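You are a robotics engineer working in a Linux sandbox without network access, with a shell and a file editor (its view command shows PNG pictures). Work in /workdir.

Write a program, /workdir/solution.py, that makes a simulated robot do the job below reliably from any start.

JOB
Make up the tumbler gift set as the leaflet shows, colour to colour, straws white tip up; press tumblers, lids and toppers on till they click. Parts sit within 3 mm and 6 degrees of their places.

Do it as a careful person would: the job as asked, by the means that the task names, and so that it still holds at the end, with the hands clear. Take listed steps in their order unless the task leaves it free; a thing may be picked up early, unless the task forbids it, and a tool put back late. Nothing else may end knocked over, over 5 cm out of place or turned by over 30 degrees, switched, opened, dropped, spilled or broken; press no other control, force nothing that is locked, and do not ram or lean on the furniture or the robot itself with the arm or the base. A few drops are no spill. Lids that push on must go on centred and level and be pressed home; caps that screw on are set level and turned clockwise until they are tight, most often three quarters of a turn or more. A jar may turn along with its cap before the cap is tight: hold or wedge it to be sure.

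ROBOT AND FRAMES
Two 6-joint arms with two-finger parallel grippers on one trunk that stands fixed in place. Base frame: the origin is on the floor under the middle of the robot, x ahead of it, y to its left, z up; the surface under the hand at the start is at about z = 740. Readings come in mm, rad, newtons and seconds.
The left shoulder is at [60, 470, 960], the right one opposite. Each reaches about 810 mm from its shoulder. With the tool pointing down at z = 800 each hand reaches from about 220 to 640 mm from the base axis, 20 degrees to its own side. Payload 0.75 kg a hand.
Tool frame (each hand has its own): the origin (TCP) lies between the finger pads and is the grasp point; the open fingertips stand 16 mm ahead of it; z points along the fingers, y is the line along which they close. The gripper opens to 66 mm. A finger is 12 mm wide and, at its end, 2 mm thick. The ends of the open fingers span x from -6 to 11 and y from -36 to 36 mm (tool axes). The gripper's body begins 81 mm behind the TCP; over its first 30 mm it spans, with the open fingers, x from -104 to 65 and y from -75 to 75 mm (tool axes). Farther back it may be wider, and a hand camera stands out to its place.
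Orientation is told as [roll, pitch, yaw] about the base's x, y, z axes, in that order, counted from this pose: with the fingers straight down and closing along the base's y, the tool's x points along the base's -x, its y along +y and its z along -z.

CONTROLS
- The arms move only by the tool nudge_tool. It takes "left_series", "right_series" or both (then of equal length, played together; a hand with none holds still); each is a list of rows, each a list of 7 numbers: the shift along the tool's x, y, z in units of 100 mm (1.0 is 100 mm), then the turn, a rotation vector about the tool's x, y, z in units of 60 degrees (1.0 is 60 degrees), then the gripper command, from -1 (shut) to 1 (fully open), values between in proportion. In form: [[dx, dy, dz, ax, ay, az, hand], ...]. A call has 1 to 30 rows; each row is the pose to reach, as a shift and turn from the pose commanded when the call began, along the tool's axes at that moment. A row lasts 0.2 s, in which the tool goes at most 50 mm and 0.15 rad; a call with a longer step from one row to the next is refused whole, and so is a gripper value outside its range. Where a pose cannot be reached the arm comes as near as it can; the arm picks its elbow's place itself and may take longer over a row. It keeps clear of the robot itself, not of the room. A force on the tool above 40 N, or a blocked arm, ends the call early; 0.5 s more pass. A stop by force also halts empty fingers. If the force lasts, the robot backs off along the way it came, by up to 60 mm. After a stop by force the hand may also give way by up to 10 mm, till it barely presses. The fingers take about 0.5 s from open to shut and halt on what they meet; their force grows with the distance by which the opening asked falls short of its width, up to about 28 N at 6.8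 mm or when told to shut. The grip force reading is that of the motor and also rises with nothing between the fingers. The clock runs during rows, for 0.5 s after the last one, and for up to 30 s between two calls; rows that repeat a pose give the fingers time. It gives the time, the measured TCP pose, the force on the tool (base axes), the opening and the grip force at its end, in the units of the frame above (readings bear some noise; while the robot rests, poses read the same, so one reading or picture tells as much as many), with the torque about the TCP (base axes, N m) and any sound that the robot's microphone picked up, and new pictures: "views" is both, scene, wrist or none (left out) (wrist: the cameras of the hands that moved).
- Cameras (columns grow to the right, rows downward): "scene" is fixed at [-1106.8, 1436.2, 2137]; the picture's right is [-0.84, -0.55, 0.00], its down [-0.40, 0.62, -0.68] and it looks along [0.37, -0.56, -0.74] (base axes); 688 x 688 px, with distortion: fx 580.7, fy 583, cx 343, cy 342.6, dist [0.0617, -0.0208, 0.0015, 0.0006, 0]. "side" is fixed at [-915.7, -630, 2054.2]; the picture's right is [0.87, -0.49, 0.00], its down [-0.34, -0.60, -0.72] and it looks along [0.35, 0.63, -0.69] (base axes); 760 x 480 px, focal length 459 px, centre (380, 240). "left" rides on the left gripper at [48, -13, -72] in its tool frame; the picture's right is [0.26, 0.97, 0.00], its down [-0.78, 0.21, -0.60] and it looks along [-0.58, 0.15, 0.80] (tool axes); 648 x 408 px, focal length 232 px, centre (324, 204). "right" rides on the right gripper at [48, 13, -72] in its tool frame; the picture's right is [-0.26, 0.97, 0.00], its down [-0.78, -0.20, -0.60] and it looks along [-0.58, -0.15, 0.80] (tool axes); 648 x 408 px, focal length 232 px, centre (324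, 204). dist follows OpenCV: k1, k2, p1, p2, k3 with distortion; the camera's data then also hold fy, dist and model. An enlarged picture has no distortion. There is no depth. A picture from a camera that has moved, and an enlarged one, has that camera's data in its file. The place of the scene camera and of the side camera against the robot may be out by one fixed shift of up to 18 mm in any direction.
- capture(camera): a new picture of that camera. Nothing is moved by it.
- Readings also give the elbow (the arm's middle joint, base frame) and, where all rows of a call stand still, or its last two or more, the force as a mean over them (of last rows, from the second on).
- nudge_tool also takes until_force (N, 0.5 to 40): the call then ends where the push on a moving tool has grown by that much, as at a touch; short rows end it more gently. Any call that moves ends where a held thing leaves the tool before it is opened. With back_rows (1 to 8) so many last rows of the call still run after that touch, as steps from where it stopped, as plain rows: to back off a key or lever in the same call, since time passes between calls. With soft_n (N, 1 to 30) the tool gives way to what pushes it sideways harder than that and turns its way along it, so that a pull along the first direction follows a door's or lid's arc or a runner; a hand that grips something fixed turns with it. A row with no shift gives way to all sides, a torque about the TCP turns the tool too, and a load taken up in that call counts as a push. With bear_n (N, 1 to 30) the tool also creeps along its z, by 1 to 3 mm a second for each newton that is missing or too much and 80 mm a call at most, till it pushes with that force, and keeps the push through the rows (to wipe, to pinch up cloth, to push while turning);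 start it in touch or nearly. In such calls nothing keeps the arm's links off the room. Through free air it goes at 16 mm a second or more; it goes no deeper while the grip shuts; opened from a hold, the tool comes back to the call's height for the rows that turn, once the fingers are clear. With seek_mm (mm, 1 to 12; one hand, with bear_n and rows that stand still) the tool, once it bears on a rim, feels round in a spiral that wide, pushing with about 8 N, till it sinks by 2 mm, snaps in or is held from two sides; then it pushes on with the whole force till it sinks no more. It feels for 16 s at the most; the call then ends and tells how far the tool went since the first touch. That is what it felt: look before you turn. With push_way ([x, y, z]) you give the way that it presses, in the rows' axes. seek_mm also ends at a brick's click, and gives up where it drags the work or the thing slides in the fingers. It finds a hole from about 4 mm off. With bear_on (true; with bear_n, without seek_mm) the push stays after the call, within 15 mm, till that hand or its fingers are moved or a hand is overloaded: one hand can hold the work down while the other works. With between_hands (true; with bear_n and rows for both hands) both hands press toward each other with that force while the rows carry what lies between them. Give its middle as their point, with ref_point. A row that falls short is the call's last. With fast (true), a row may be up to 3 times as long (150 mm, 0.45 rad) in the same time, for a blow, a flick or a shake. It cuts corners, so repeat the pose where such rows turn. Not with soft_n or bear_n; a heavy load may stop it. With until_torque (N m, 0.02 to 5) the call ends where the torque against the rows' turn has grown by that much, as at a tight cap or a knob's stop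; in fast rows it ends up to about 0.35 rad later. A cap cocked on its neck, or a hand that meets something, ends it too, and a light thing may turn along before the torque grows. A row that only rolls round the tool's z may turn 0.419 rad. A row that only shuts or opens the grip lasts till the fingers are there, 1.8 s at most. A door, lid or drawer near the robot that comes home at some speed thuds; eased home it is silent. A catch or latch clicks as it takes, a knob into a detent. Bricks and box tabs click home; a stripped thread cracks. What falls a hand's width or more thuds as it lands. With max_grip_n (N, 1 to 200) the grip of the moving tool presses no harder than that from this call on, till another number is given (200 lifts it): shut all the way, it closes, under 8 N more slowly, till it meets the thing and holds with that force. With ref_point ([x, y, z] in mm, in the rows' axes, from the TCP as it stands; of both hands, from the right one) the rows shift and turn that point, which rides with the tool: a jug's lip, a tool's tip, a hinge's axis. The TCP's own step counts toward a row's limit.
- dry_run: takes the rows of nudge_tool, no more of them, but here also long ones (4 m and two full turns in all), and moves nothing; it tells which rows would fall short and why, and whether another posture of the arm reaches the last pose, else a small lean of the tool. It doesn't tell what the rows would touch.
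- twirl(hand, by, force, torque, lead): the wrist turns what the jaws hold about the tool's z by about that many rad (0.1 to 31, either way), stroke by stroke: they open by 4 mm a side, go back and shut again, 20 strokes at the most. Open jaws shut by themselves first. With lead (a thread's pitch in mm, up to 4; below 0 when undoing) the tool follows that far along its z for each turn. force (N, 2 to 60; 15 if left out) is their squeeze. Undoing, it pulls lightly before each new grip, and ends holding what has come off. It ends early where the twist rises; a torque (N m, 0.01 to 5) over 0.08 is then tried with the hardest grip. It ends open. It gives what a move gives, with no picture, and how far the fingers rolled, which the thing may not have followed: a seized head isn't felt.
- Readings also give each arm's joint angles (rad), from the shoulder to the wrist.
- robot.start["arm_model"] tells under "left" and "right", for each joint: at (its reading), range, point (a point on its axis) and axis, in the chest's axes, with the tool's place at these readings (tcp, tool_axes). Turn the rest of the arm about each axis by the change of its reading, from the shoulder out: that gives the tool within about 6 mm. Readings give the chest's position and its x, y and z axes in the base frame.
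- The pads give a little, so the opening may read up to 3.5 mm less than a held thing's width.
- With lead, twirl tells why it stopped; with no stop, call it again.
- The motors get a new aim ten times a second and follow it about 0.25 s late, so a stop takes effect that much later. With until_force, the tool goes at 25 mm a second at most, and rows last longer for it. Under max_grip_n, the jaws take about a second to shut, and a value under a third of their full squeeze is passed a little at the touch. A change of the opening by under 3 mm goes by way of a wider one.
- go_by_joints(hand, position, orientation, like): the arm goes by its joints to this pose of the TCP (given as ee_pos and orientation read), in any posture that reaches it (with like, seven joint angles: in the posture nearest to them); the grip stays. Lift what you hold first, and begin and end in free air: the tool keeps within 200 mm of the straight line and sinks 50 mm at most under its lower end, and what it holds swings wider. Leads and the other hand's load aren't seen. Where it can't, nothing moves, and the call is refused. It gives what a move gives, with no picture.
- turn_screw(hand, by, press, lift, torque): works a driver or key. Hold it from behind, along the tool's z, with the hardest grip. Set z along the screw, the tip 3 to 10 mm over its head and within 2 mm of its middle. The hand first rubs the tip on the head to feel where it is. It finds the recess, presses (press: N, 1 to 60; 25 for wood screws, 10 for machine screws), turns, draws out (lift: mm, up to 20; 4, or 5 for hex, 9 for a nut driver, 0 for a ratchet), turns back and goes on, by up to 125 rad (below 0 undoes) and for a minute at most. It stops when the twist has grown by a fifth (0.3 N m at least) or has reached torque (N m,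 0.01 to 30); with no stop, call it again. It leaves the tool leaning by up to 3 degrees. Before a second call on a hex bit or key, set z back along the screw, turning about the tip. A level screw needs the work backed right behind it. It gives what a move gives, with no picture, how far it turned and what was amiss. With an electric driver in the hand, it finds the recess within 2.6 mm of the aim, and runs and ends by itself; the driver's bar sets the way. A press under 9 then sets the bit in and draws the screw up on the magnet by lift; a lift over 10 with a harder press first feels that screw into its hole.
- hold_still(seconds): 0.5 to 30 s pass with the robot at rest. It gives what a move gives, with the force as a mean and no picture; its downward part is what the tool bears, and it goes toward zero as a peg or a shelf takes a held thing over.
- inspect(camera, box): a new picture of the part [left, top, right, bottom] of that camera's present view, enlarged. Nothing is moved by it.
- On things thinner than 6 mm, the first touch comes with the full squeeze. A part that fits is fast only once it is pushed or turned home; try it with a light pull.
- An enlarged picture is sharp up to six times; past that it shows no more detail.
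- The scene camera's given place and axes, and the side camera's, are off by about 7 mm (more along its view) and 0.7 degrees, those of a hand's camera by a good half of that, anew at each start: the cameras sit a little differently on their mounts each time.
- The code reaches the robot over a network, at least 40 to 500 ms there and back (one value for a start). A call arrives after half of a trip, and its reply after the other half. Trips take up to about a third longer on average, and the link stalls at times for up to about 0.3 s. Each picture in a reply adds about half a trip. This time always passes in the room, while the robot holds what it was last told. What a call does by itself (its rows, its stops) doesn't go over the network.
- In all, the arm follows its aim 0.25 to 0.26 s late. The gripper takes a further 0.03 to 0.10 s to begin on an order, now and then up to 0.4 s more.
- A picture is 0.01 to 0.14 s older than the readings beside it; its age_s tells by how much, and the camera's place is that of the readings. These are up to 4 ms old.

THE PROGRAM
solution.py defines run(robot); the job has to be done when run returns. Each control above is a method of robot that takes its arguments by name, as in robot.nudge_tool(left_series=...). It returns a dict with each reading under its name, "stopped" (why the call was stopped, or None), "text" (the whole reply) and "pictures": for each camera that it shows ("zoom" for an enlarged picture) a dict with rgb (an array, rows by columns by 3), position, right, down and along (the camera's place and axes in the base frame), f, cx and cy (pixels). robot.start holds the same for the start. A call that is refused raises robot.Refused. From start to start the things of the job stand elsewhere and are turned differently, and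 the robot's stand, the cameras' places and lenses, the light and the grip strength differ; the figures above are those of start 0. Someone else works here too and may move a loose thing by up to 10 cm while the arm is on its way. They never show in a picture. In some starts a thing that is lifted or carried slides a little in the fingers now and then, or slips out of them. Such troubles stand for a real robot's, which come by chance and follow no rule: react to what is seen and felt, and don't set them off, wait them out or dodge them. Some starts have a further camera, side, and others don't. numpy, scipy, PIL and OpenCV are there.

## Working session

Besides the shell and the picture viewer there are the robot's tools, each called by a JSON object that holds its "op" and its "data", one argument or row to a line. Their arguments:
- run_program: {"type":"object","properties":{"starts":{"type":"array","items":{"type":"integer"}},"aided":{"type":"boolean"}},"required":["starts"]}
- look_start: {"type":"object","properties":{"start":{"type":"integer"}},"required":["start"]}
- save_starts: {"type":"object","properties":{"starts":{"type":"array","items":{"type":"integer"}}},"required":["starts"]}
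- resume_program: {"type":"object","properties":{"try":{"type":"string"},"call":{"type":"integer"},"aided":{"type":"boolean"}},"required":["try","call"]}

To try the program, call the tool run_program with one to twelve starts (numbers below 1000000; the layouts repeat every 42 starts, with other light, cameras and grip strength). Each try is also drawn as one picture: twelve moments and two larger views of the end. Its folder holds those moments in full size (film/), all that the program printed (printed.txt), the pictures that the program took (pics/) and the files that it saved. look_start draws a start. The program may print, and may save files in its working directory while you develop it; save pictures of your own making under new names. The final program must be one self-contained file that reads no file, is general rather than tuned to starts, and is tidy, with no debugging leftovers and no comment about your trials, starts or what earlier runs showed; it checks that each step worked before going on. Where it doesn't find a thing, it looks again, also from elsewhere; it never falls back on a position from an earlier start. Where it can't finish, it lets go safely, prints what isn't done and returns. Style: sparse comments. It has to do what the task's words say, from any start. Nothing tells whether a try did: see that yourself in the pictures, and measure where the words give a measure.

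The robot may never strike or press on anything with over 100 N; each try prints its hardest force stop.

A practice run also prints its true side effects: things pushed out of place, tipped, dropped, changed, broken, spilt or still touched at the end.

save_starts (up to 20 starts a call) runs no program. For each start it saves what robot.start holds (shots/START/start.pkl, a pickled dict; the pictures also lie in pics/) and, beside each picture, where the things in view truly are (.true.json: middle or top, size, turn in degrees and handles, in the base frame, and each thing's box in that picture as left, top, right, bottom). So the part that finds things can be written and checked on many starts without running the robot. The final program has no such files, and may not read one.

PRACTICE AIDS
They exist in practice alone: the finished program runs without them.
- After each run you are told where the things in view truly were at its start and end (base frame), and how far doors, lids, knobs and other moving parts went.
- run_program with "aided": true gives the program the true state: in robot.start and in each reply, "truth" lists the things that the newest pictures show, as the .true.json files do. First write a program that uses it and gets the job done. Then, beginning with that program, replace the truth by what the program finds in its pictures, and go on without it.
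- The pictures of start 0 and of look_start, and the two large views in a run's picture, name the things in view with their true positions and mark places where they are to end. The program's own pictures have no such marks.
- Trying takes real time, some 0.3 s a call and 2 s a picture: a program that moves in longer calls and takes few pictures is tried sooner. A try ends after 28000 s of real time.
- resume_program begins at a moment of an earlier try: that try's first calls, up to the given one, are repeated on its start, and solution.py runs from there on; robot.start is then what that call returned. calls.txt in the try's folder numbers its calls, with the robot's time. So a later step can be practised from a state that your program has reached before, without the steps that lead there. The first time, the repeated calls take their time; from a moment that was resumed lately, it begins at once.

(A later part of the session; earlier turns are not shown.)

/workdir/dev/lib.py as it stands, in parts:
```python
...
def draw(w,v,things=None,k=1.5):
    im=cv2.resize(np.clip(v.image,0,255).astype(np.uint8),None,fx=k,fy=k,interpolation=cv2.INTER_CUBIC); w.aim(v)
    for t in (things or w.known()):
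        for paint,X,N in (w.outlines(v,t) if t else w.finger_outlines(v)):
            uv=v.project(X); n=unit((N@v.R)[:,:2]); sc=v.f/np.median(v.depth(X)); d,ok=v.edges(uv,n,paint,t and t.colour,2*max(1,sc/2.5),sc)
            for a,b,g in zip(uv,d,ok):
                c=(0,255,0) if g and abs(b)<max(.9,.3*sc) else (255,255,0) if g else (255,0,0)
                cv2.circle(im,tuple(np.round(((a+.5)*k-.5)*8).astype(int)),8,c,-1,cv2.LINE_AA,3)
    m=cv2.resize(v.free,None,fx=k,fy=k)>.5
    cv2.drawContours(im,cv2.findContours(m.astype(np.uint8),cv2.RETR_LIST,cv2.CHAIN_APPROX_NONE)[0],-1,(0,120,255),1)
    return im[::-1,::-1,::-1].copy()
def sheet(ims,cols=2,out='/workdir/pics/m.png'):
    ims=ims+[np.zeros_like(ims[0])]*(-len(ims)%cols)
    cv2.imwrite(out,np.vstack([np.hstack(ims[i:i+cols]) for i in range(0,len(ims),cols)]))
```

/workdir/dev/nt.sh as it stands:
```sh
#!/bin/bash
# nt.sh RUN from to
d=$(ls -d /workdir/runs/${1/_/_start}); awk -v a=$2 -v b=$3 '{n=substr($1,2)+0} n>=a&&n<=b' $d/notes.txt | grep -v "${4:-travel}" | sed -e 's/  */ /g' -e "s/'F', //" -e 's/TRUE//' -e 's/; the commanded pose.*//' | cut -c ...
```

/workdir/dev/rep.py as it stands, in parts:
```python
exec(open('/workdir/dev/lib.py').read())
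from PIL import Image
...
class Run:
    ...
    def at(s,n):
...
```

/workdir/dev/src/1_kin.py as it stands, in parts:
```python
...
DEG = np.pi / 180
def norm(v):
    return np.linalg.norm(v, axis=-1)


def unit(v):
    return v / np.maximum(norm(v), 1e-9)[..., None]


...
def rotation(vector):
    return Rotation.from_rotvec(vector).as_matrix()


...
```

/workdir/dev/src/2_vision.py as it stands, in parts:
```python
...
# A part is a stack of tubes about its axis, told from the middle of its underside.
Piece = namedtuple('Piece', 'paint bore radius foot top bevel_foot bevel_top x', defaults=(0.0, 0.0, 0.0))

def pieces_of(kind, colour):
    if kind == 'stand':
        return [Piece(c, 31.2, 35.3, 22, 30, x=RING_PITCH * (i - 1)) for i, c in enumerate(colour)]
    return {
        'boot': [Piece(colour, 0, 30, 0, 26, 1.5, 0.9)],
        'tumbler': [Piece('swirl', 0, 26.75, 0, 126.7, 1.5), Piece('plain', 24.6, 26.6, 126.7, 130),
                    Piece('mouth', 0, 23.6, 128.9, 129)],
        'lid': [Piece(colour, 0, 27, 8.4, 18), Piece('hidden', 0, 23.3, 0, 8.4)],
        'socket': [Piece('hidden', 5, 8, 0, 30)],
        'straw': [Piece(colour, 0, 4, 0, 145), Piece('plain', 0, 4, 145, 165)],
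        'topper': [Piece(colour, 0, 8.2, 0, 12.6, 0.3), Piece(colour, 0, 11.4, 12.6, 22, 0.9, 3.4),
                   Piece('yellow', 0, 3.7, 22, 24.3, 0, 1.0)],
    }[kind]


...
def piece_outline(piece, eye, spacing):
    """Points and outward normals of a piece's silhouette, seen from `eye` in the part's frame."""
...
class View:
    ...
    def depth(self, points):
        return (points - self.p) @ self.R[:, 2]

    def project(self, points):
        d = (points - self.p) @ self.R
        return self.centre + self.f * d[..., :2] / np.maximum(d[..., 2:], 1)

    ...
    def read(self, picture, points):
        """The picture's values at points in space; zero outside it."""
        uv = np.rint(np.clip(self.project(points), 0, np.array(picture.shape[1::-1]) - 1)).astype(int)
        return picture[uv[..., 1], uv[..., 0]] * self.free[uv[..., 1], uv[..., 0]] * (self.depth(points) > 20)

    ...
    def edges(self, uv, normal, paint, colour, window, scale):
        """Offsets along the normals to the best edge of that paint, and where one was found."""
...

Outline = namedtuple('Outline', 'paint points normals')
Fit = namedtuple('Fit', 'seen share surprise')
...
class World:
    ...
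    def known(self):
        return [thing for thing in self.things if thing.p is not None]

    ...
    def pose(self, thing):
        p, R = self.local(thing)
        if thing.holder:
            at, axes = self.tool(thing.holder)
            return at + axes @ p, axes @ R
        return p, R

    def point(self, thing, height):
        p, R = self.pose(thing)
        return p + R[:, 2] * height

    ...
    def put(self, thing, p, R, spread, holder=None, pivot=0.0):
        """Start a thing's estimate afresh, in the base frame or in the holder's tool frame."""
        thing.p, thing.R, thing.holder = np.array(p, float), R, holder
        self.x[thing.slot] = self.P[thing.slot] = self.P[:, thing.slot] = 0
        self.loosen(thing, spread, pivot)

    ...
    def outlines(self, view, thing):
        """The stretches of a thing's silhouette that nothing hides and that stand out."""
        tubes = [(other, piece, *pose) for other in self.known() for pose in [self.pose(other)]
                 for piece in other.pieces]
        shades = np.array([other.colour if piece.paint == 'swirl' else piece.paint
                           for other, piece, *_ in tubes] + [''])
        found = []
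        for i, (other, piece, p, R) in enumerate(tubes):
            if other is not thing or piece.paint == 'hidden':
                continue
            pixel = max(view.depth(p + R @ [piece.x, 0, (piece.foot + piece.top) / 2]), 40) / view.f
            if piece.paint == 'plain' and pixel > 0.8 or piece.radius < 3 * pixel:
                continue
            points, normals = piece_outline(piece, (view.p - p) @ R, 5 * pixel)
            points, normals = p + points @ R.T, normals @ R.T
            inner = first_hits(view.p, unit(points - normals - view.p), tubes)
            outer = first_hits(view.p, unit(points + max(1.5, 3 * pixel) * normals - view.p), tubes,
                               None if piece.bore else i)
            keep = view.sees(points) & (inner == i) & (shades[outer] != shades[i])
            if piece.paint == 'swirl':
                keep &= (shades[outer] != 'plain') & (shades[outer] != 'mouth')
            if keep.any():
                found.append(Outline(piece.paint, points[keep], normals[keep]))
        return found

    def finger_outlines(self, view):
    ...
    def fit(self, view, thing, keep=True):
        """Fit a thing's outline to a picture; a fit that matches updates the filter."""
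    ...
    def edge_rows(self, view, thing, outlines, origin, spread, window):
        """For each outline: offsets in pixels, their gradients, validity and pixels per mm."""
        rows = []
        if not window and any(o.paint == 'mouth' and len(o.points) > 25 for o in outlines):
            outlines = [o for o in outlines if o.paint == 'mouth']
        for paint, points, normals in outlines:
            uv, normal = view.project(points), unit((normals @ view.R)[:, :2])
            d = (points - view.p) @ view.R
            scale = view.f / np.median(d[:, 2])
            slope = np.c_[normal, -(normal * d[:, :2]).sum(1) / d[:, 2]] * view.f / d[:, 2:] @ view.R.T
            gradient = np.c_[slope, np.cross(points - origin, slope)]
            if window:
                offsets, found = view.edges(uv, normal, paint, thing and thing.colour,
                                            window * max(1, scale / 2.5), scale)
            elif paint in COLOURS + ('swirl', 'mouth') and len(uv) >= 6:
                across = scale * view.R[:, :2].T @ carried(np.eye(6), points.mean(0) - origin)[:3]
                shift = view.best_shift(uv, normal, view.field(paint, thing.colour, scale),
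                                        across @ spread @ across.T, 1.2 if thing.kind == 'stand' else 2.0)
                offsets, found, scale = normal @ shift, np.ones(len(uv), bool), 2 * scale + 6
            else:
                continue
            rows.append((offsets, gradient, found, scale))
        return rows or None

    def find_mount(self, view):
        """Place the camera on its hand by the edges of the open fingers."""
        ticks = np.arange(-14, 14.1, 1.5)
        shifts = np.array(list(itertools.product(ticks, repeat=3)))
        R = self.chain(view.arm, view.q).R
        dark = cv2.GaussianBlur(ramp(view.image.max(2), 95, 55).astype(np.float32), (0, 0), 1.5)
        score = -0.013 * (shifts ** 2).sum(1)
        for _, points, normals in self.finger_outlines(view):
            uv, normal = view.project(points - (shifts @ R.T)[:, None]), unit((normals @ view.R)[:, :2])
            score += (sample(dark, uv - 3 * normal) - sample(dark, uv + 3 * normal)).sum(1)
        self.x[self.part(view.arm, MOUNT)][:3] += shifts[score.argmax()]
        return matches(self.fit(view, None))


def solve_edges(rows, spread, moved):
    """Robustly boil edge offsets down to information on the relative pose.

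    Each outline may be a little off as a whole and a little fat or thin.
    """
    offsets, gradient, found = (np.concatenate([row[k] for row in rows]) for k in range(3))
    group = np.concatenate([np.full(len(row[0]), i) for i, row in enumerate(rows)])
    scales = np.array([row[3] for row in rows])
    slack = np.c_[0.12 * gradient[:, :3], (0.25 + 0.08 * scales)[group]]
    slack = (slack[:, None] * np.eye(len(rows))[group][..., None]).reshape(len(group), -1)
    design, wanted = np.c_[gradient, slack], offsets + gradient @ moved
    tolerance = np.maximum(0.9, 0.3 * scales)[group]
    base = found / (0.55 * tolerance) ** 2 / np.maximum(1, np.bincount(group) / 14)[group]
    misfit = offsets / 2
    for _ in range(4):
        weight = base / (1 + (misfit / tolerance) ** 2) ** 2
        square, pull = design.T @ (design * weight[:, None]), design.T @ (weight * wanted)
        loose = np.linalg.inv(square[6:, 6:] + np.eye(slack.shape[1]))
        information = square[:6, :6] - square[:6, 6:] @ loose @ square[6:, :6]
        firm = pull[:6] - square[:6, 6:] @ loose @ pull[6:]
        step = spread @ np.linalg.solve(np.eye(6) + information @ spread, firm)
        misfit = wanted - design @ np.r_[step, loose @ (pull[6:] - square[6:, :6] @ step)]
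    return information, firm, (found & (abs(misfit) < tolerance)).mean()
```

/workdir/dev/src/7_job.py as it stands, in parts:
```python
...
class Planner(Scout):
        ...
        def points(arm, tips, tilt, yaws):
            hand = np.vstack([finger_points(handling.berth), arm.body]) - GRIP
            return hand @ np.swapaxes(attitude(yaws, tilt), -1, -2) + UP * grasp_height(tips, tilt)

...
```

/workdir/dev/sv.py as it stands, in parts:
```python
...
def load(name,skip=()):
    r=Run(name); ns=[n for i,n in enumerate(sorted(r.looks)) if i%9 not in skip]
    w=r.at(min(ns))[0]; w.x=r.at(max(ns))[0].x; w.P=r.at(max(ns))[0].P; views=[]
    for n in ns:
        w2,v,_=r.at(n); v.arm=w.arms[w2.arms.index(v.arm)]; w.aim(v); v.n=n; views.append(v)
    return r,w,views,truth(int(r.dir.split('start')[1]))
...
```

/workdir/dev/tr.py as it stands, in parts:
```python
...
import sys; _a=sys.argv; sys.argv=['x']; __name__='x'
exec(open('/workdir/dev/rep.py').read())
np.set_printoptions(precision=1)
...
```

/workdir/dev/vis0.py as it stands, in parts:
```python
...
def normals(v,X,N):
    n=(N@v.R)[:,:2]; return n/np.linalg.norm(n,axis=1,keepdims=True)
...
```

```bash
cd /workdir; grep -h -B3 "left est" runs/009_start11/notes.txt | grep "topper" | cut -c1-100; cat > dev/shape.py <<'E'
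import sys; sys.argv=['x']; __name__='x'
exec(open('/workdir/dev/rep.py').read())
from scipy.optimize import least_squares
def top(c,a): return [Piece(c,0,a[0],0,a[1],0.3),Piece(c,0,a[2],a[1],a[3],a[4],a[5]),Piece('yellow',0,a[6],a[3]-.3,a[7],0,a[8])]
a0=np.array([8.7,11,11.5,22.6,2.7,2.4,4.2,25.2,1.2])
data=[]
for run in ('009_4','009_2','009_11'):
    r=Run(run)
    for n in sorted(r.looks):
        d=pickle.loads(r.looks[n])
        if len(d['want'])==2 and d['things'][d['want'][1]][0]=='topper' and d['things'][d['want'][1]][5] is None and not(run=='009_4' and n<600):
            w,v,(b,t)=r.at(n); t.pieces=top(t.colour,a0)
            for o in w.known():
                if o.seated and o.kind in('lid','tumbler') : w.fit(v,o)
            w.fit(v,b); f=w.fit(v,t); p,R=w.pose(t); lid=[o for o in w.things if o.kind=='lid' and o.colour==t.colour][0]
            print(run,n,f,p-w.pose(lid)[0])
            E=[]
            for paint,X,N in w.outlines(v,t):
                uv=v.project(X); nn=unit((N@v.R)[:,:2]); sc=v.f/np.median(v.depth(X)); dd,ok=v.edges(uv,nn,paint,t.colour,1.2*sc,sc)
                E.append((paint,(uv+dd[:,None]*nn)[ok],nn[ok]))
            data.append((w,v,t,np.r_[p[:2],w.pose(lid)[0][2]+45],E,sc))
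def res(x):
    out=[]
    for k,(w,v,t,p,E,sc) in enumerate(data):
        e=x[9+5*k:14+5*k]; pp=p+e[:3]; R=rotation(np.r_[e[3:],0]*DEG); out+=[e[:3]/[1,1,.5],e[3:]/1.0]
        for paint,uv,nn in E:
            O=[piece_outline(pc,(v.p-pp)@R,.3) for pc in top(t.colour,x[:9]) if pc.paint==paint]
            U=v.project(pp+np.vstack([o[0] for o in O])@R.T); M=unit((np.vstack([o[1] for o in O])@R.T@v.R)[:,:2])
            dist=norm(uv[:,None]-U[None])+10*(1-nn@M.T); j=dist.argmin(1)
            out.append(((uv-U[j])*M[j]).sum(1)/sc/.25)
    return np.concatenate(out+[(x[:9]-a0)/1.0])
s=least_squares(res,np.r_[a0,np.zeros(5*len(data))],loss='soft_l1',diff_step=None,x_scale=1,max_nfev=12,jac='2-point'); print(s.x[:9],s.x[9:].reshape(-1,5),np.median(abs(s.fun))*.25)
ims=[]
for k,(w,v,t,p,E,sc) in enumerate(data):
    e=s.x[9+5*k:14+5*k]; t.pieces=top(t.colour,s.x[:9]); w.put(t,p+e[:3],rotation(np.r_[e[3:],0]*DEG),[0]*6); c=v.project(w.point(t,8)); kk=400/(44*sc)
    im=draw(w,v,[t],kk)[::-1,::-1]; ims.append(cv2.getRectSubPix(im.copy(),(400,400),tuple(c*kk))[::-1,::-1])
sheet(ims,4)
E
python3 dev/shape.py
```

```text
[619]   look r f469 teal straw 11 0.73 2 | teal topper 80 0.51 2
[620]   look l f867 teal straw 19 0.79 2 | teal topper 91 0.42 1 !!
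[653]   look r f512 purple straw 0 0.00 0 !! | purple topper 61 0.59 3
[654]   look l f1125 purple straw 26 0.69 1 | purple topper 92 0.45 2 !!
009_4 651 Fit(seen=65, share=np.float64(0.5538461538461539), surprise=np.float64(2.7302309725570093)) [-1.12  0.05 45.36]
009_4 652 Fit(seen=92, share=np.float64(0.5760869565217391), surprise=np.float64(7.272142972127633)) [-1.09 -0.42 46.33]
009_2 471 Fit(seen=66, share=np.float64(0.6060606060606061), surprise=np.float64(1.670988828432994)) [-0.23 -0.18 45.64]
009_2 472 Fit(seen=93, share=np.float64(0.5161290322580645), surprise=np.float64(8.342012669893897)) [ 1.47  0.21 45.2 ]
009_2 542 Fit(seen=77, share=np.float64(0.5844155844155844), surprise=np.float64(6.405464562428894)) [-1.55 -0.87 46.9 ]
009_2 543 Fit(seen=92, share=np.float64(0.29347826086956524), surprise=np.float64(16.644966760463653)) [-2.73 -1.92 49.78]
009_11 619 Fit(seen=73, share=np.float64(0.6027397260273972), surprise=np.float64(3.190438180625975)) [-2.09 -1.68 45.76]
009_11 620 Fit(seen=92, share=np.float64(0.5978260869565217), surprise=np.float64(4.2565873220129)) [-0.96  0.86 46.3 ]
009_11 653 Fit(seen=63, share=np.float64(0.5714285714285714), surprise=np.float64(1.736612257734086)) [-0.52  0.95 45.31]
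009_11 654 Fit(seen=92, share=np.float64(0.5652173913043478), surprise=np.float64(8.986654542021666)) [-0.45  0.79 46.17]
[ 8.92 10.88 12.   24.3   2.93  4.14  3.98 26.92  1.64] [[ 0.65 -0.6   0.15  0.67  0.07]
 [ 0.11 -0.09 -0.05 -0.13  5.11]
 [ 1.15  0.16 -0.25  0.13 -0.49]
 [-1.07 -0.22  0.08 -0.14  0.26]
 [ 1.65  1.61  0.21 -0.67  0.52]
 [ 3.59  0.67  0.81  0.   -0.15]
 [ 0.83  0.79  0.06  0.36 -1.3 ]
 [-0.11 -0.66  0.84  0.28 -1.1 ]
 [ 0.58 -0.27  0.23  0.55 -0.11]
 [ 0.08 -0.06 -0.17 -0.01  4.59]] 0.13050605031537105
```

View /workdir/pics/m.png

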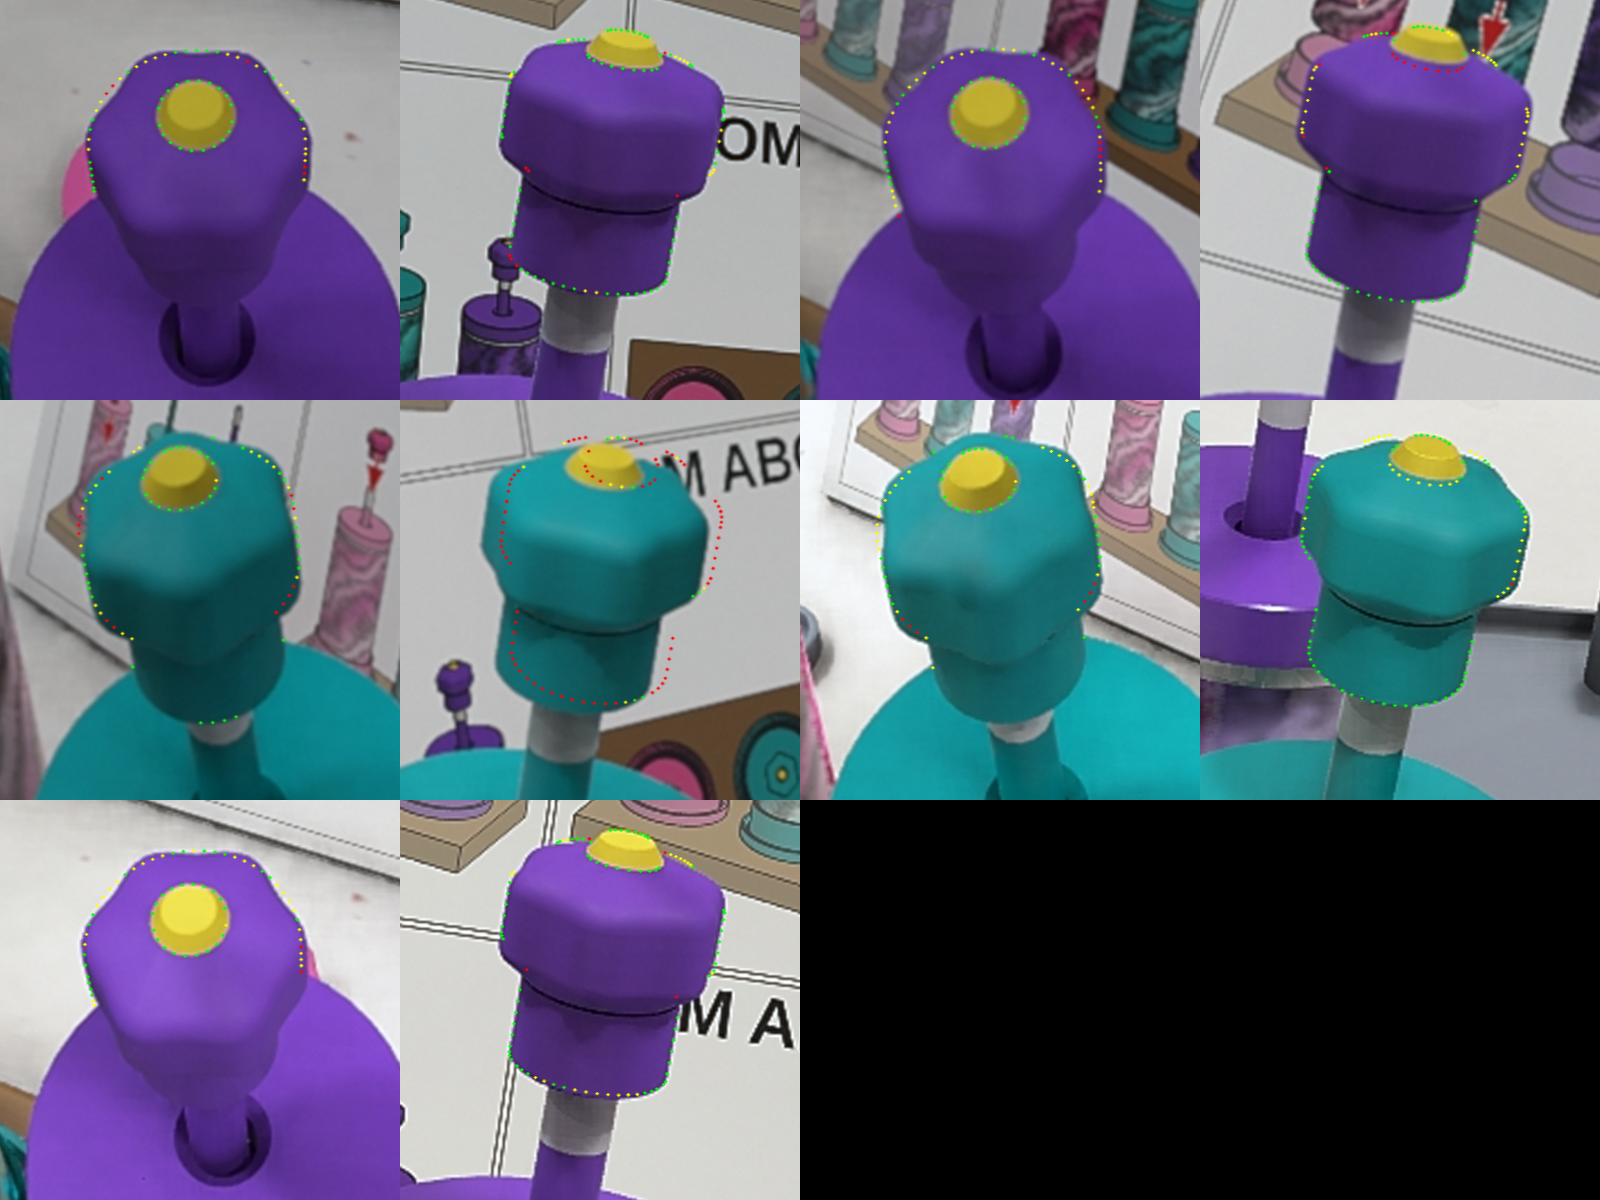

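```bash
cd /workdir; python3 - <<'E'
s=open('dev/src/2_vision.py').read()
s=s.replace("""Piece = namedtuple('Piece', 'paint bore radius foot top bevel_foot bevel_top x', defaults=(0.0, 0.0, 0.0))""",
"""Piece = namedtuple('Piece', 'paint bore radius foot top bevel_foot bevel_top rough x', defaults=(0.0, 0.0, 1.0, 0.0))""")
s=s.replace("""        'straw': [Piece(colour, 0, 4, 0, 145), Piece('plain', 0, 4, 145, 165)],
        'topper': [Piece(colour, 0, 8.2, 0, 12.6, 0.3), Piece(colour, 0, 11.4, 12.6, 22, 0.9, 3.4),
                   Piece('yellow', 0, 3.7, 22, 24.3, 0, 1.0)],""",
"""        'straw': [Piece(colour, 0, 4, 0, 145, 0.8), Piece('plain', 0, 4.1, 145, 164),
                  Piece('hidden', 0, 3.9, 164, 164.9), Piece('mouth', 0, 3.0, 164.9, 165)],
        'topper': [Piece(colour, 0, 8.95, 0, 11, 0.3), Piece(colour, 0, 12, 11, 24.2, 2.9, 4.2, 3.0),
                   Piece('yellow', 0, 4.0, 24.6, 26.9, 0, 1.4, 1.5)],""")
s=s.replace("Outline = namedtuple('Outline', 'paint points normals')","Outline = namedtuple('Outline', 'paint points normals rough', defaults=(1.0,))")
s=s.replace("found.append(Outline(piece.paint, points[keep], normals[keep]))","found.append(Outline(piece.paint, points[keep], normals[keep], piece.rough))")
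s=s.replace("for paint, points, normals in outlines:","for paint, points, normals, rough in outlines:")
s=s.replace("for _, points, normals in self.finger_outlines(view):","for _, points, normals, _ in self.finger_outlines(view):")
s=s.replace("rows.append((offsets, gradient, found, scale))","rows.append((offsets, gradient, found, scale * rough, rough))")
s=s.replace('''validity and pixels per mm."""''','''validity, scale and roughness."""''')
s=s.replace("""    scales = np.array([row[3] for row in rows])
    slack = np.c_[0.12 * gradient[:, :3],""","""    scales, rough = np.array([row[3:] for row in rows]).T
    slack = np.c_[0.12 * rough[group, None] * gradient[:, :3],""")
open('dev/src/2_vision.py','w').write(s)
s=open('dev/lib.py').read()
s=s.replace("for paint,X,N in (","for paint,X,N,ro in (").replace("abs(b)<max(.9,.3*sc)","abs(b)<max(.9,.3*sc*ro)")
open('dev/lib.py','w').write(s)
E
cat > dev/crop.py <<'E'
import sys; sys.argv=['x']; __name__='x'
exec(open('/workdir/dev/rep.py').read())
def crop(w,v,ts,P,mm,px=320):
    c=v.project(P); kk=px/(mm*v.f/v.depth(P)); im=draw(w,v,ts,kk)[::-1,::-1]
    return cv2.getRectSubPix(im.copy(),(px,px),tuple((c+.5)*kk-.5))[::-1,::-1].copy()
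E
python3 - <<'E'
exec(open('/workdir/dev/crop.py').read())
ims=[]
for run,ns in (('009_4',(517,518,521,524,629,630,633)),('009_11',(417,418,393,396)),('009_2',(445,446,450,493,496,560,561,564,529))):
  r=Run(run)
  for n in ns:
    w,v,ts=r.at(n); t=[t for t in ts if t.kind=='straw'][0]
    if not t.holder:
        for o in w.known():
            if o.seated and o.kind in('lid','tumbler'): w.fit(v,o)
    f=w.fit(v,t); print(run,n,f)
    ims.append(crop(w,v,[t],w.point(t,153),36))
sheet(ims,5)
E
```

```text
009_4 517 Fit(seen=51, share=np.float64(0.8627450980392157), surprise=np.float64(1.6514064936062702))
009_4 518 Fit(seen=49, share=np.float64(0.4897959183673469), surprise=np.float64(0.11463794595587798))
009_4 521 Fit(seen=49, share=np.float64(0.8775510204081632), surprise=np.float64(0.8477221451975554))
009_4 524 Fit(seen=52, share=np.float64(0.8269230769230769), surprise=np.float64(0.4883760613218611))
009_4 629 Fit(seen=44, share=np.float64(1.0), surprise=np.float64(1.7894607897599248))
009_4 630 Fit(seen=46, share=np.float64(0.717391304347826), surprise=np.float64(0.1838923263083047))
009_4 633 Fit(seen=50, share=np.float64(0.5), surprise=np.float64(0.3907894079244206))
009_11 417 Fit(seen=52, share=np.float64(0.5192307692307693), surprise=np.float64(1.8295697290115494))
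009_11 418 Fit(seen=55, share=np.float64(0.41818181818181815), surprise=np.float64(0.28219517610718414))
009_11 393 Fit(seen=81, share=np.float64(0.6296296296296297), surprise=np.float64(0.11564469844226556))
009_11 396 Fit(seen=39, share=np.float64(0.7692307692307693), surprise=np.float64(0.4224665166257454))
009_2 445 Fit(seen=44, share=np.float64(0.9772727272727273), surprise=np.float64(5.944487011854753))
009_2 446 Fit(seen=48, share=np.float64(0.6458333333333334), surprise=np.float64(4.60140798688263))
009_2 450 Fit(seen=51, share=np.float64(0.5098039215686274), surprise=np.float64(0.6176225911275002))
009_2 493 Fit(seen=49, share=np.float64(0.6938775510204082), surprise=np.float64(0.5373122056897273))
009_2 496 Fit(seen=50, share=np.float64(0.74), surprise=np.float64(0.3747675914391024))
009_2 560 Fit(seen=52, share=np.float64(0.9615384615384616), surprise=np.float64(3.5574380011248428))
009_2 561 Fit(seen=49, share=np.float64(0.5510204081632653), surprise=np.float64(1.8002481786918425))
009_2 564 Fit(seen=49, share=np.float64(0.6938775510204082), surprise=np.float64(1.50097394351473))
009_2 529 Fit(seen=47, share=np.float64(0.9574468085106383), surprise=np.float64(4.794290048908861))
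```

View /workdir/pics/m.png

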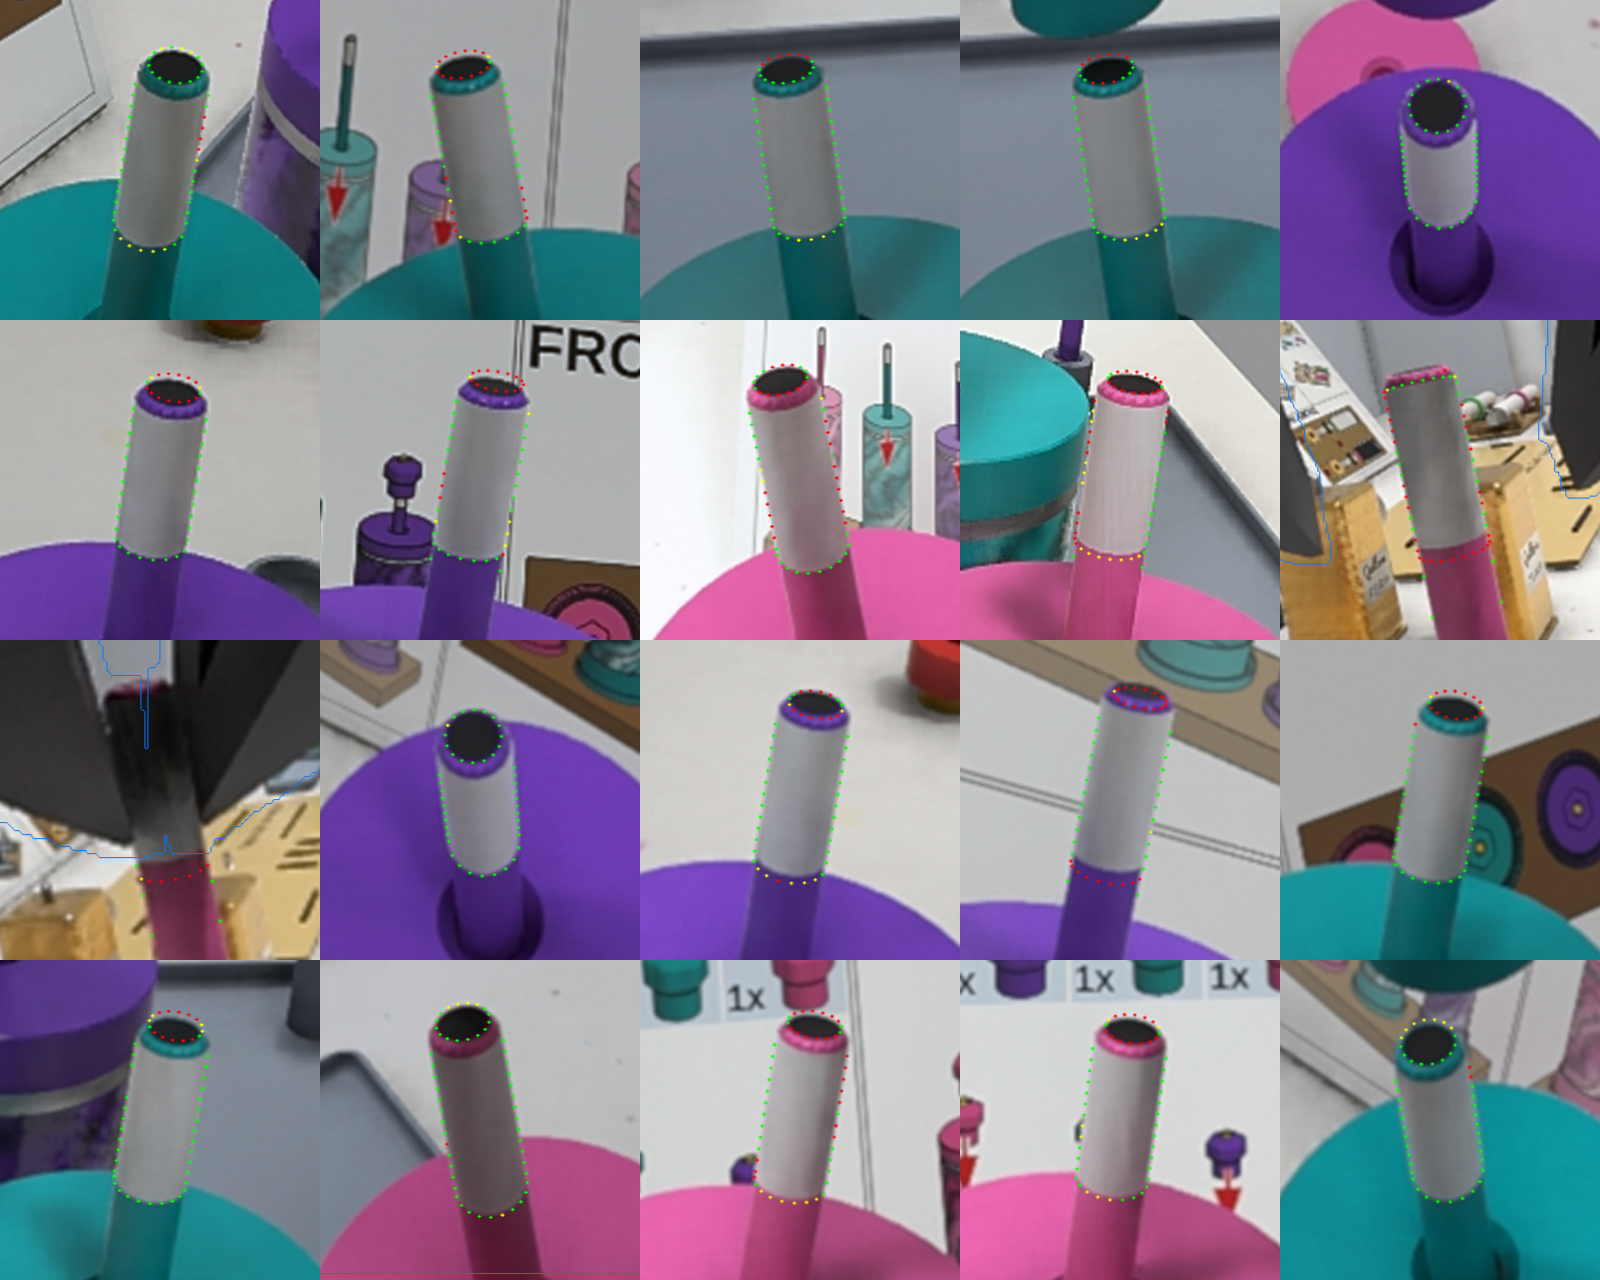

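```bash
cd /workdir; python3 - <<'E'
import pickle,collections,numpy as np
for r in ('009_start2','009_start9'):
    D=pickle.load(open(f'runs/{r}/log.pkl','rb')); w=collections.defaultdict(list); t0=0
    for n,k,o in D['log']:
        rows=len(k.get('left_series',k.get('right_series',[]))); w[n].append((o['wall'],rows))
    print(r,{n:(len(v),np.sum(v,0).round()) for n,v in w.items()})
    v=np.array(w['nudge_tool']); print(np.polyfit(v[:,1],v[:,0],1))
E
dev/nt.sh 009_9 455 530 | grep -v "servo" | head -50; tail -5 runs/009_start4/calls.txt | cut -c1-200; ls runs/009_start4 | head
```

```text
009_start2 {'go_by_joints': (3, array([4., 0.])), 'nudge_tool': (360, array([1349., 3665.])), 'capture': (172, array([245.,   0.])), 'inspect': (157, array([249.,   0.]))}
[0.23083314 1.39695832]
009_start9 {'go_by_joints': (2, array([2., 0.])), 'nudge_tool': (266, array([1148., 2826.])), 'capture': (112, array([177.,   0.])), 'inspect': (145, array([224.,   0.]))}
[0.26617101 1.48741944]
[455] look l f406 purple straw 43 0.72 0 | purple topper 70 0.94 0
[456] look r f1129 purple straw 45 0.67 1 | purple topper 77 0.38 4 !!
[458] above est off [ 0.4 -0.6 15.1] lean [-0. -0.] ([1.1, -0.8, 1.0], 33.4) 21.0  [437.0, 159.0, 956.0] z[943.0, 970.0] tilt 4 base [431.0, 163.0, 861.0] z[778.0, 943.0] t0
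[460] in est off [ 3.2 -2.6 13.7] lean [-1.1 0.9] ([0.5, -1.3, 5.5], 33.6) 20.9  [439.0, 157.0, 955.0] z[942.0, 968.0] tilt 2 base [431.0, 162.0, 860.0] z[778.0, 943.0] t1
[462] look l f399 purple straw 47 0.68 0 | purple topper 70 0.94 0
[463] look r f1125 purple straw 45 0.69 0 | purple topper 81 0.38 4 !!
[465] above est off [ 0.4 0.6 14.2] lean [-0.2 0. ] ([1.8, -1.7, 0.7], 33.5) 20.9  [436.0, 160.0, 956.0] z[942.0, 970.0] tilt 4 base [431.0, 163.0, 861.0] z[778.0, 943.0] t1
[467] in est off [ 2.4 -2.3 13. ] lean [-0.9 0.7] ([-1.0, 2.0, 4.2], 32.9) 20.9  [438.0, 158.0, 955.0] z[942.0, 968.0] tilt 2 base [431.0, 162.0, 860.0] z[778.0, 943.0] t1
[467] MISHAP purple topper: the purple topper does not go in
[473] look l f232 purple straw 32 0.62 0 | purple topper 46 0.87 1
[473] observe cost 5.1 doubt 1.2 at 165
[475] look l f400 purple straw 46 0.67 0 | purple topper 74 0.88 0
[476] look r f1006 purple straw 45 0.53 1 | purple topper 52 0.56 3
[476] observe cost 10.1 doubt 0.8 at 64
[478] look l f418 purple straw 49 0.67 0 | purple topper 73 0.45 6
[479] look r f988 purple straw 44 0.55 0 | purple topper 58 0.31 0 !!
[481] look l f416 purple straw 49 0.43 0 !! | purple topper 79 0.85 4
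[482] look r f1125 purple straw 50 0.52 0 | purple topper 76 0.45 4 !!
[485] above est off [-0.4 -0.5 13.6] lean [-0.2 0.1] ([-0.2, -0.1, 0.3], 33.1) 20.5  [438.0, 161.0, 956.0] z[943.0, 970.0] tilt 5 base [431.0, 164.0, 861.0] z[778.0, 943.0] t0
[487] in est off [ 2.5 -2.2 12.4] lean [-0.9 0.7] ([4.0, -2.7, 5.7], 32.6) 20.5  [441.0, 159.0, 955.0] z[941.0, 969.0] tilt 6 base [432.0, 163.0, 860.0] z[778.0, 943.0] t1
[489] look l f381 purple straw 49 0.41 0 !! | purple topper 70 0.93 0
[490] look r f1120 purple straw 49 0.59 1 | purple topper 76 0.41 4 !!
[492] above est off [-0.9 -0.1 13.6] lean [-0.2 -0.1] ([-1.1, 2.2, -0.1], 32.8) 20.5  [438.0, 161.0, 957.0] z[943.0, 970.0] tilt 4 base [431.0, 164.0, 861.0] z[778.0, 943.0] t0
[494] in est off [ 2. -2.4 12.6] lean [-1. 0.6] ([2.1, -0.9, 4.5], 33.5) 20.5  [441.0, 159.0, 955.0] z[941.0, 969.0] tilt 5 base [432.0, 163.0, 860.0] z[778.0, 943.0] t1
[496] look l f380 purple straw 49 0.43 0 !! | purple topper 71 0.92 0
[497] look r f1112 purple straw 49 0.59 0 | purple topper 80 0.41 4 !!
[499] above est off [ 0.4 0.5 13.8] lean [-0.1 -0.1] ([-1.7, 3.5, -0.6], 33.3) 20.5  [439.0, 162.0, 956.0] z[943.0, 970.0] tilt 4 base [431.0, 164.0, 861.0] z[778.0, 943.0] t0
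[501] in est off [ 2. -2.1 12.6] lean [-1. 0.5] ([2.8, -3.6, 5.6], 32.3) 20.5  [440.0, 159.0, 956.0] z[942.0, 969.0] tilt 5 base [431.0, 163.0, 860.0] z[778.0, 943.0] t1
[501] MISHAP purple topper: the purple topper does not go in
[507] look l f232 purple straw 34 0.59 0 | purple topper 44 0.91 0
[507] observe cost 5.2 doubt 1.2 at 164
[509] look l f384 purple straw 49 0.61 1 | purple topper 70 0.80 0
[510] look r f1014 purple straw 46 0.70 0 | purple topper 59 0.51 4
[510] observe cost 9.8 doubt 0.9 at 66
[512] look l f402 purple straw 52 0.60 0 | purple topper 71 0.75 3
[513] look r f1016 purple straw 47 0.40 0 !! | purple topper 39 0.72 14
[515] look l f392 purple straw 49 0.49 1 | purple topper 71 0.97 3
[516] look r f1137 purple straw 51 0.10 0 !! | purple topper 40 0.78 0
[520] above est off [ 0.9 0.2 12.7] lean [-0.1 -0.1] ([-0.7, 0.5, -2.3], 32.8) 20.5  [439.0, 162.0, 956.0] z[943.0, 969.0] tilt 3 base [431.0, 164.0, 861.0] z[778.0, 943.0] t1
[522] in est off [ 2.8 -3.1 12.5] lean [-0.9 0.6] ([2.0, -2.0, 4.6], 33.4) 20.5  [440.0, 159.0, 956.0] z[942.0, 969.0] tilt 4 base [432.0, 162.0, 860.0] z[778.0, 943.0] t2
[524] look l f387 purple straw 49 0.43 0 !! | purple topper 71 0.92 0
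[525] look r f1137 purple straw 51 0.14 0 !! | purple topper 43 0.74 1
[525] MISHAP purple topper: the purple straw is not where it was
[525] Traceback (most recent call last):
652 1249.0 s inspect
653 1249.6 s capture
654 1254.3 s nudge_tool
655 1258.7 s nudge_tool
656 1263.0 s nudge_tool
calls.txt
film
film.png
log.pkl
notes.txt
pics
printed.txt
solution.py
```

```bash
cd /workdir; python3 - <<'E'
import pickle,numpy as np
np.set_printoptions(precision=2,suppress=True,linewidth=200)
for r,ns,nm in (('009_start4',range(231,242),'pink skinny tumbler'),('009_start2',range(585,590),'pink straw topper')):
    D=pickle.load(open(f'runs/{r}/log.pkl','rb'))
    for n in ns:
        name,k,o=D['log'][n-1]; h='left' if r[-1]=='4' else 'right'
        t=[t for t in o.get('truth') or [] if t['name']==nm]
        print(n,name,len(k.get(h+'_series',[])),o.get('time_s'),o.get(h+'_ee_pos'),o.get(h+'_finger_gap'),o.get(h+'_gripper_force'),[(a['centre'],a['tilt'],a['yaw']) for a in t],[l for l in o['text'].split('\n') if 'heard' in l])
E
python3 - <<'E'
exec(open('/workdir/dev/crop.py').read())
r=Run('009_4'); print([n for n in r.looks if 230<n<260])
sheet([cv2.resize(r.pic(n)['rgb'][::-1,::-1,::-1].copy(),None,fx=1,fy=1) for n in (233,239,241,243)],2)
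E
```

```text
231 nudge_tool 5 456.9 [374.6, 392.4, 864.4] 52.6 33.2 [([373.0, 394.0, 805.0], 0, -84.0)] []
232 nudge_tool 8 459.2 [374.5, 392.3, 892.1] 52.5 32.5 [([373.0, 394.0, 833.0], 0, -84.0)] []
233 capture 0 None None None None [([373.0, 394.0, 833.0], 0, -84.0)] []
234 nudge_tool 14 462.2 [477.6, 233.3, 926.6] 0.0 23.8 [([373.0, 472.0, 771.0], 86, -176.0)] []
235 nudge_tool 3 463.8 [478.2, 238.2, 926.2] 15.9 0.1 [([372.0, 472.0, 771.0], 86, -176.0)] []
236 go_by_joints 0 464.7 [476.5, 239.1, 926.1] 15.9 0.0 [([372.0, 472.0, 771.0], 86, -176.0)] []
237 nudge_tool 9 467.2 [477.1, 239.2, 960.2] 15.9 0.1 [([372.0, 472.0, 771.0], 86, -176.0)] []
238 nudge_tool 0 468.6 [477.1, 239.2, 960.3] 15.9 0.0 [([372.0, 472.0, 771.0], 86, -176.0)] []
239 nudge_tool 15 472.6 [446.3, 370.5, 959.1] 66.2 0.1 [([372.0, 472.0, 771.0], 86, -176.0)] []
240 capture 0 None None None None [([372.0, 472.0, 771.0], 86, -176.0)] []
241 nudge_tool 13 476.5 [355.4, 296.8, 962.7] 66.2 0.0 [([372.0, 472.0, 771.0], 86, -176.0)] []
585 capture 0 None None None None [([457.0, 137.0, 948.0], 4, 76.0)] []
586 nudge_tool 7 1097.5 [452.7, 120.0, 965.8] 20.2 32.7 [([456.0, 135.0, 945.0], 3, 76.0)] ['heard: snap']
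587 nudge_tool 3 1099.1 [451.3, 121.2, 964.3] 0.0 23.7 [([459.0, 145.0, 945.0], 7, 164.0)] []
588 nudge_tool 0 1100.5 [451.3, 121.1, 964.2] 0.0 24.4 [([459.0, 145.0, 945.0], 7, 164.0)] []
589 nudge_tool 0 1103.1 [451.4, 121.1, 964.2] 0.0 24.5 [([459.0, 145.0, 945.0], 7, 163.0)] []
[233, 240, 242, 244, 246, 248, 250, 252, 254, 256, 258]Traceback (most recent call last):
  File "<stdin>", line 3, in <module>
  File "<string>", line 16, in pic
StopIteration
```

View /workdir/pics/m.png

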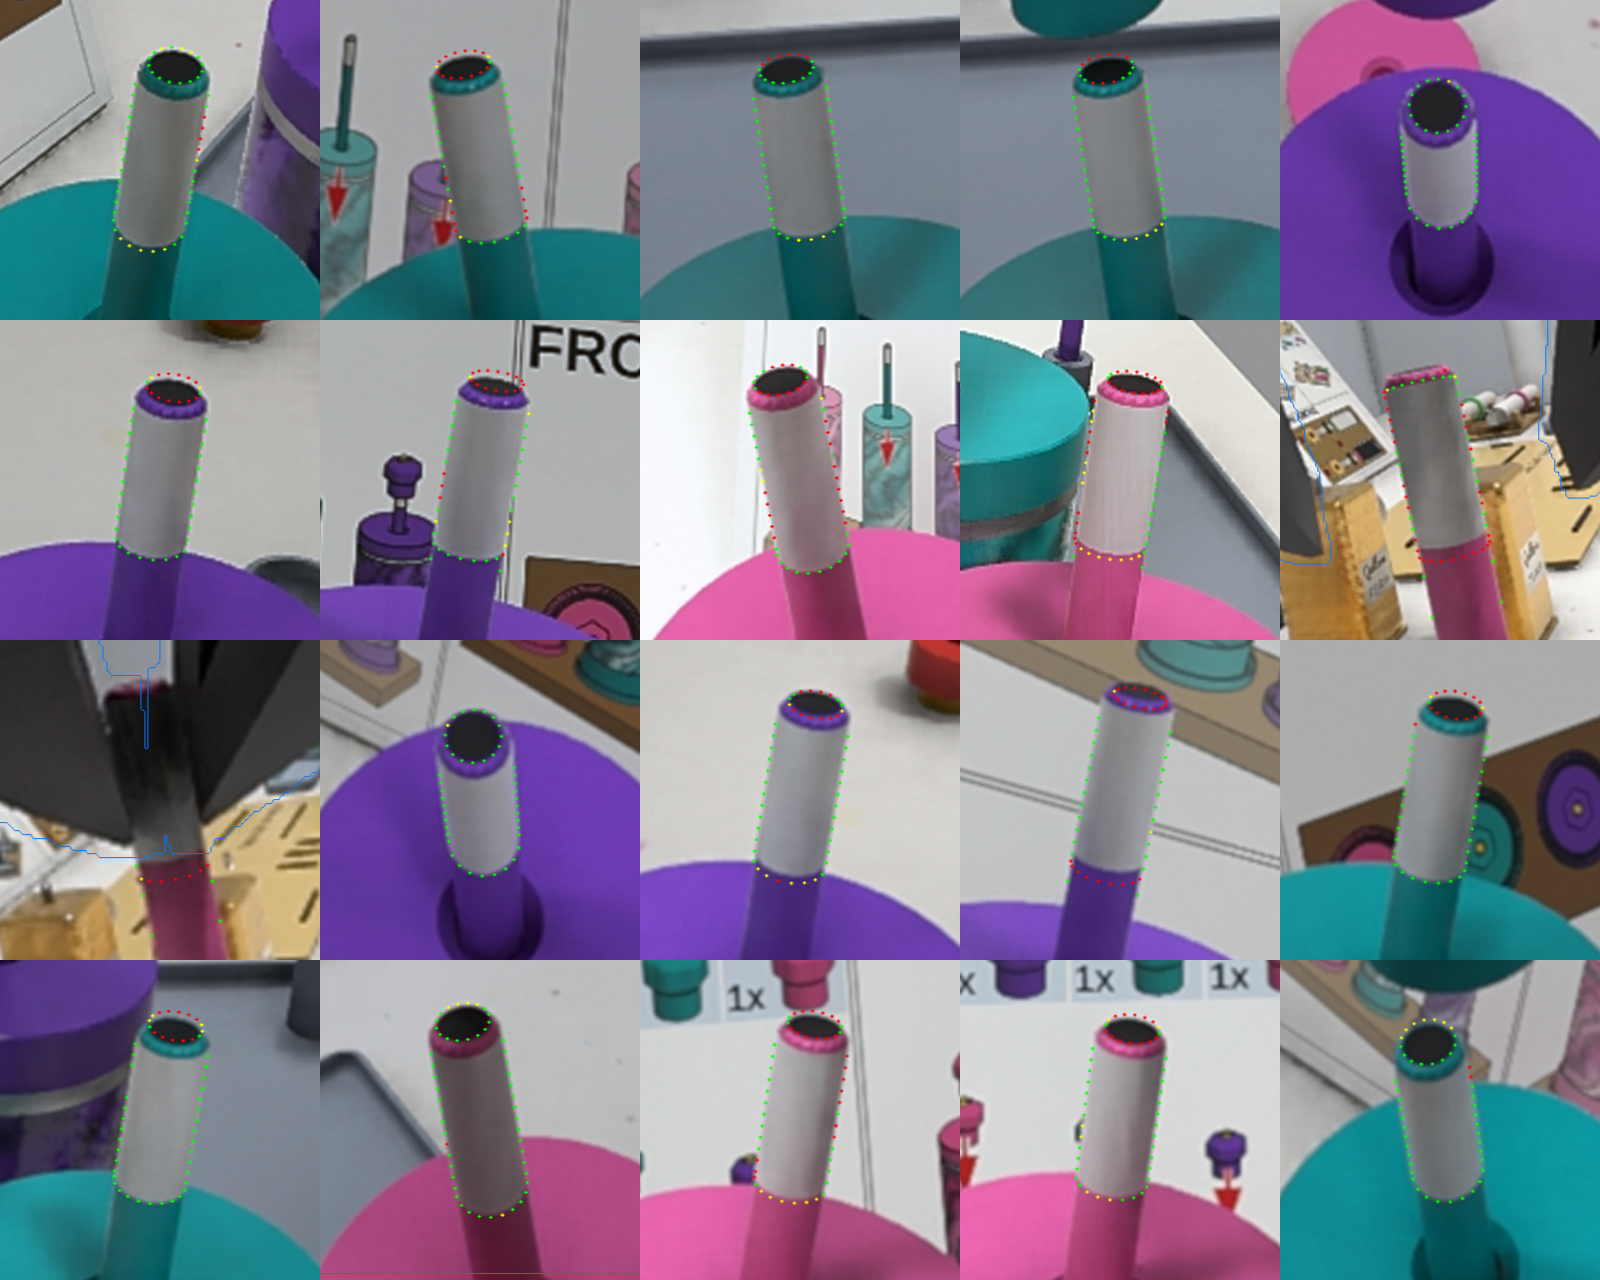

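```bash
cd /workdir; python3 - <<'E'
exec(open('/workdir/dev/crop.py').read())
r=Run('009_4')
sheet([r.pic(n)['rgb'][::-1,::-1,::-1].copy() for n in (233,240,242,244,552,554)],2)
E
```

```text
Traceback (most recent call last):
  File "<stdin>", line 3, in <module>
  File "<string>", line 16, in pic
StopIteration
```

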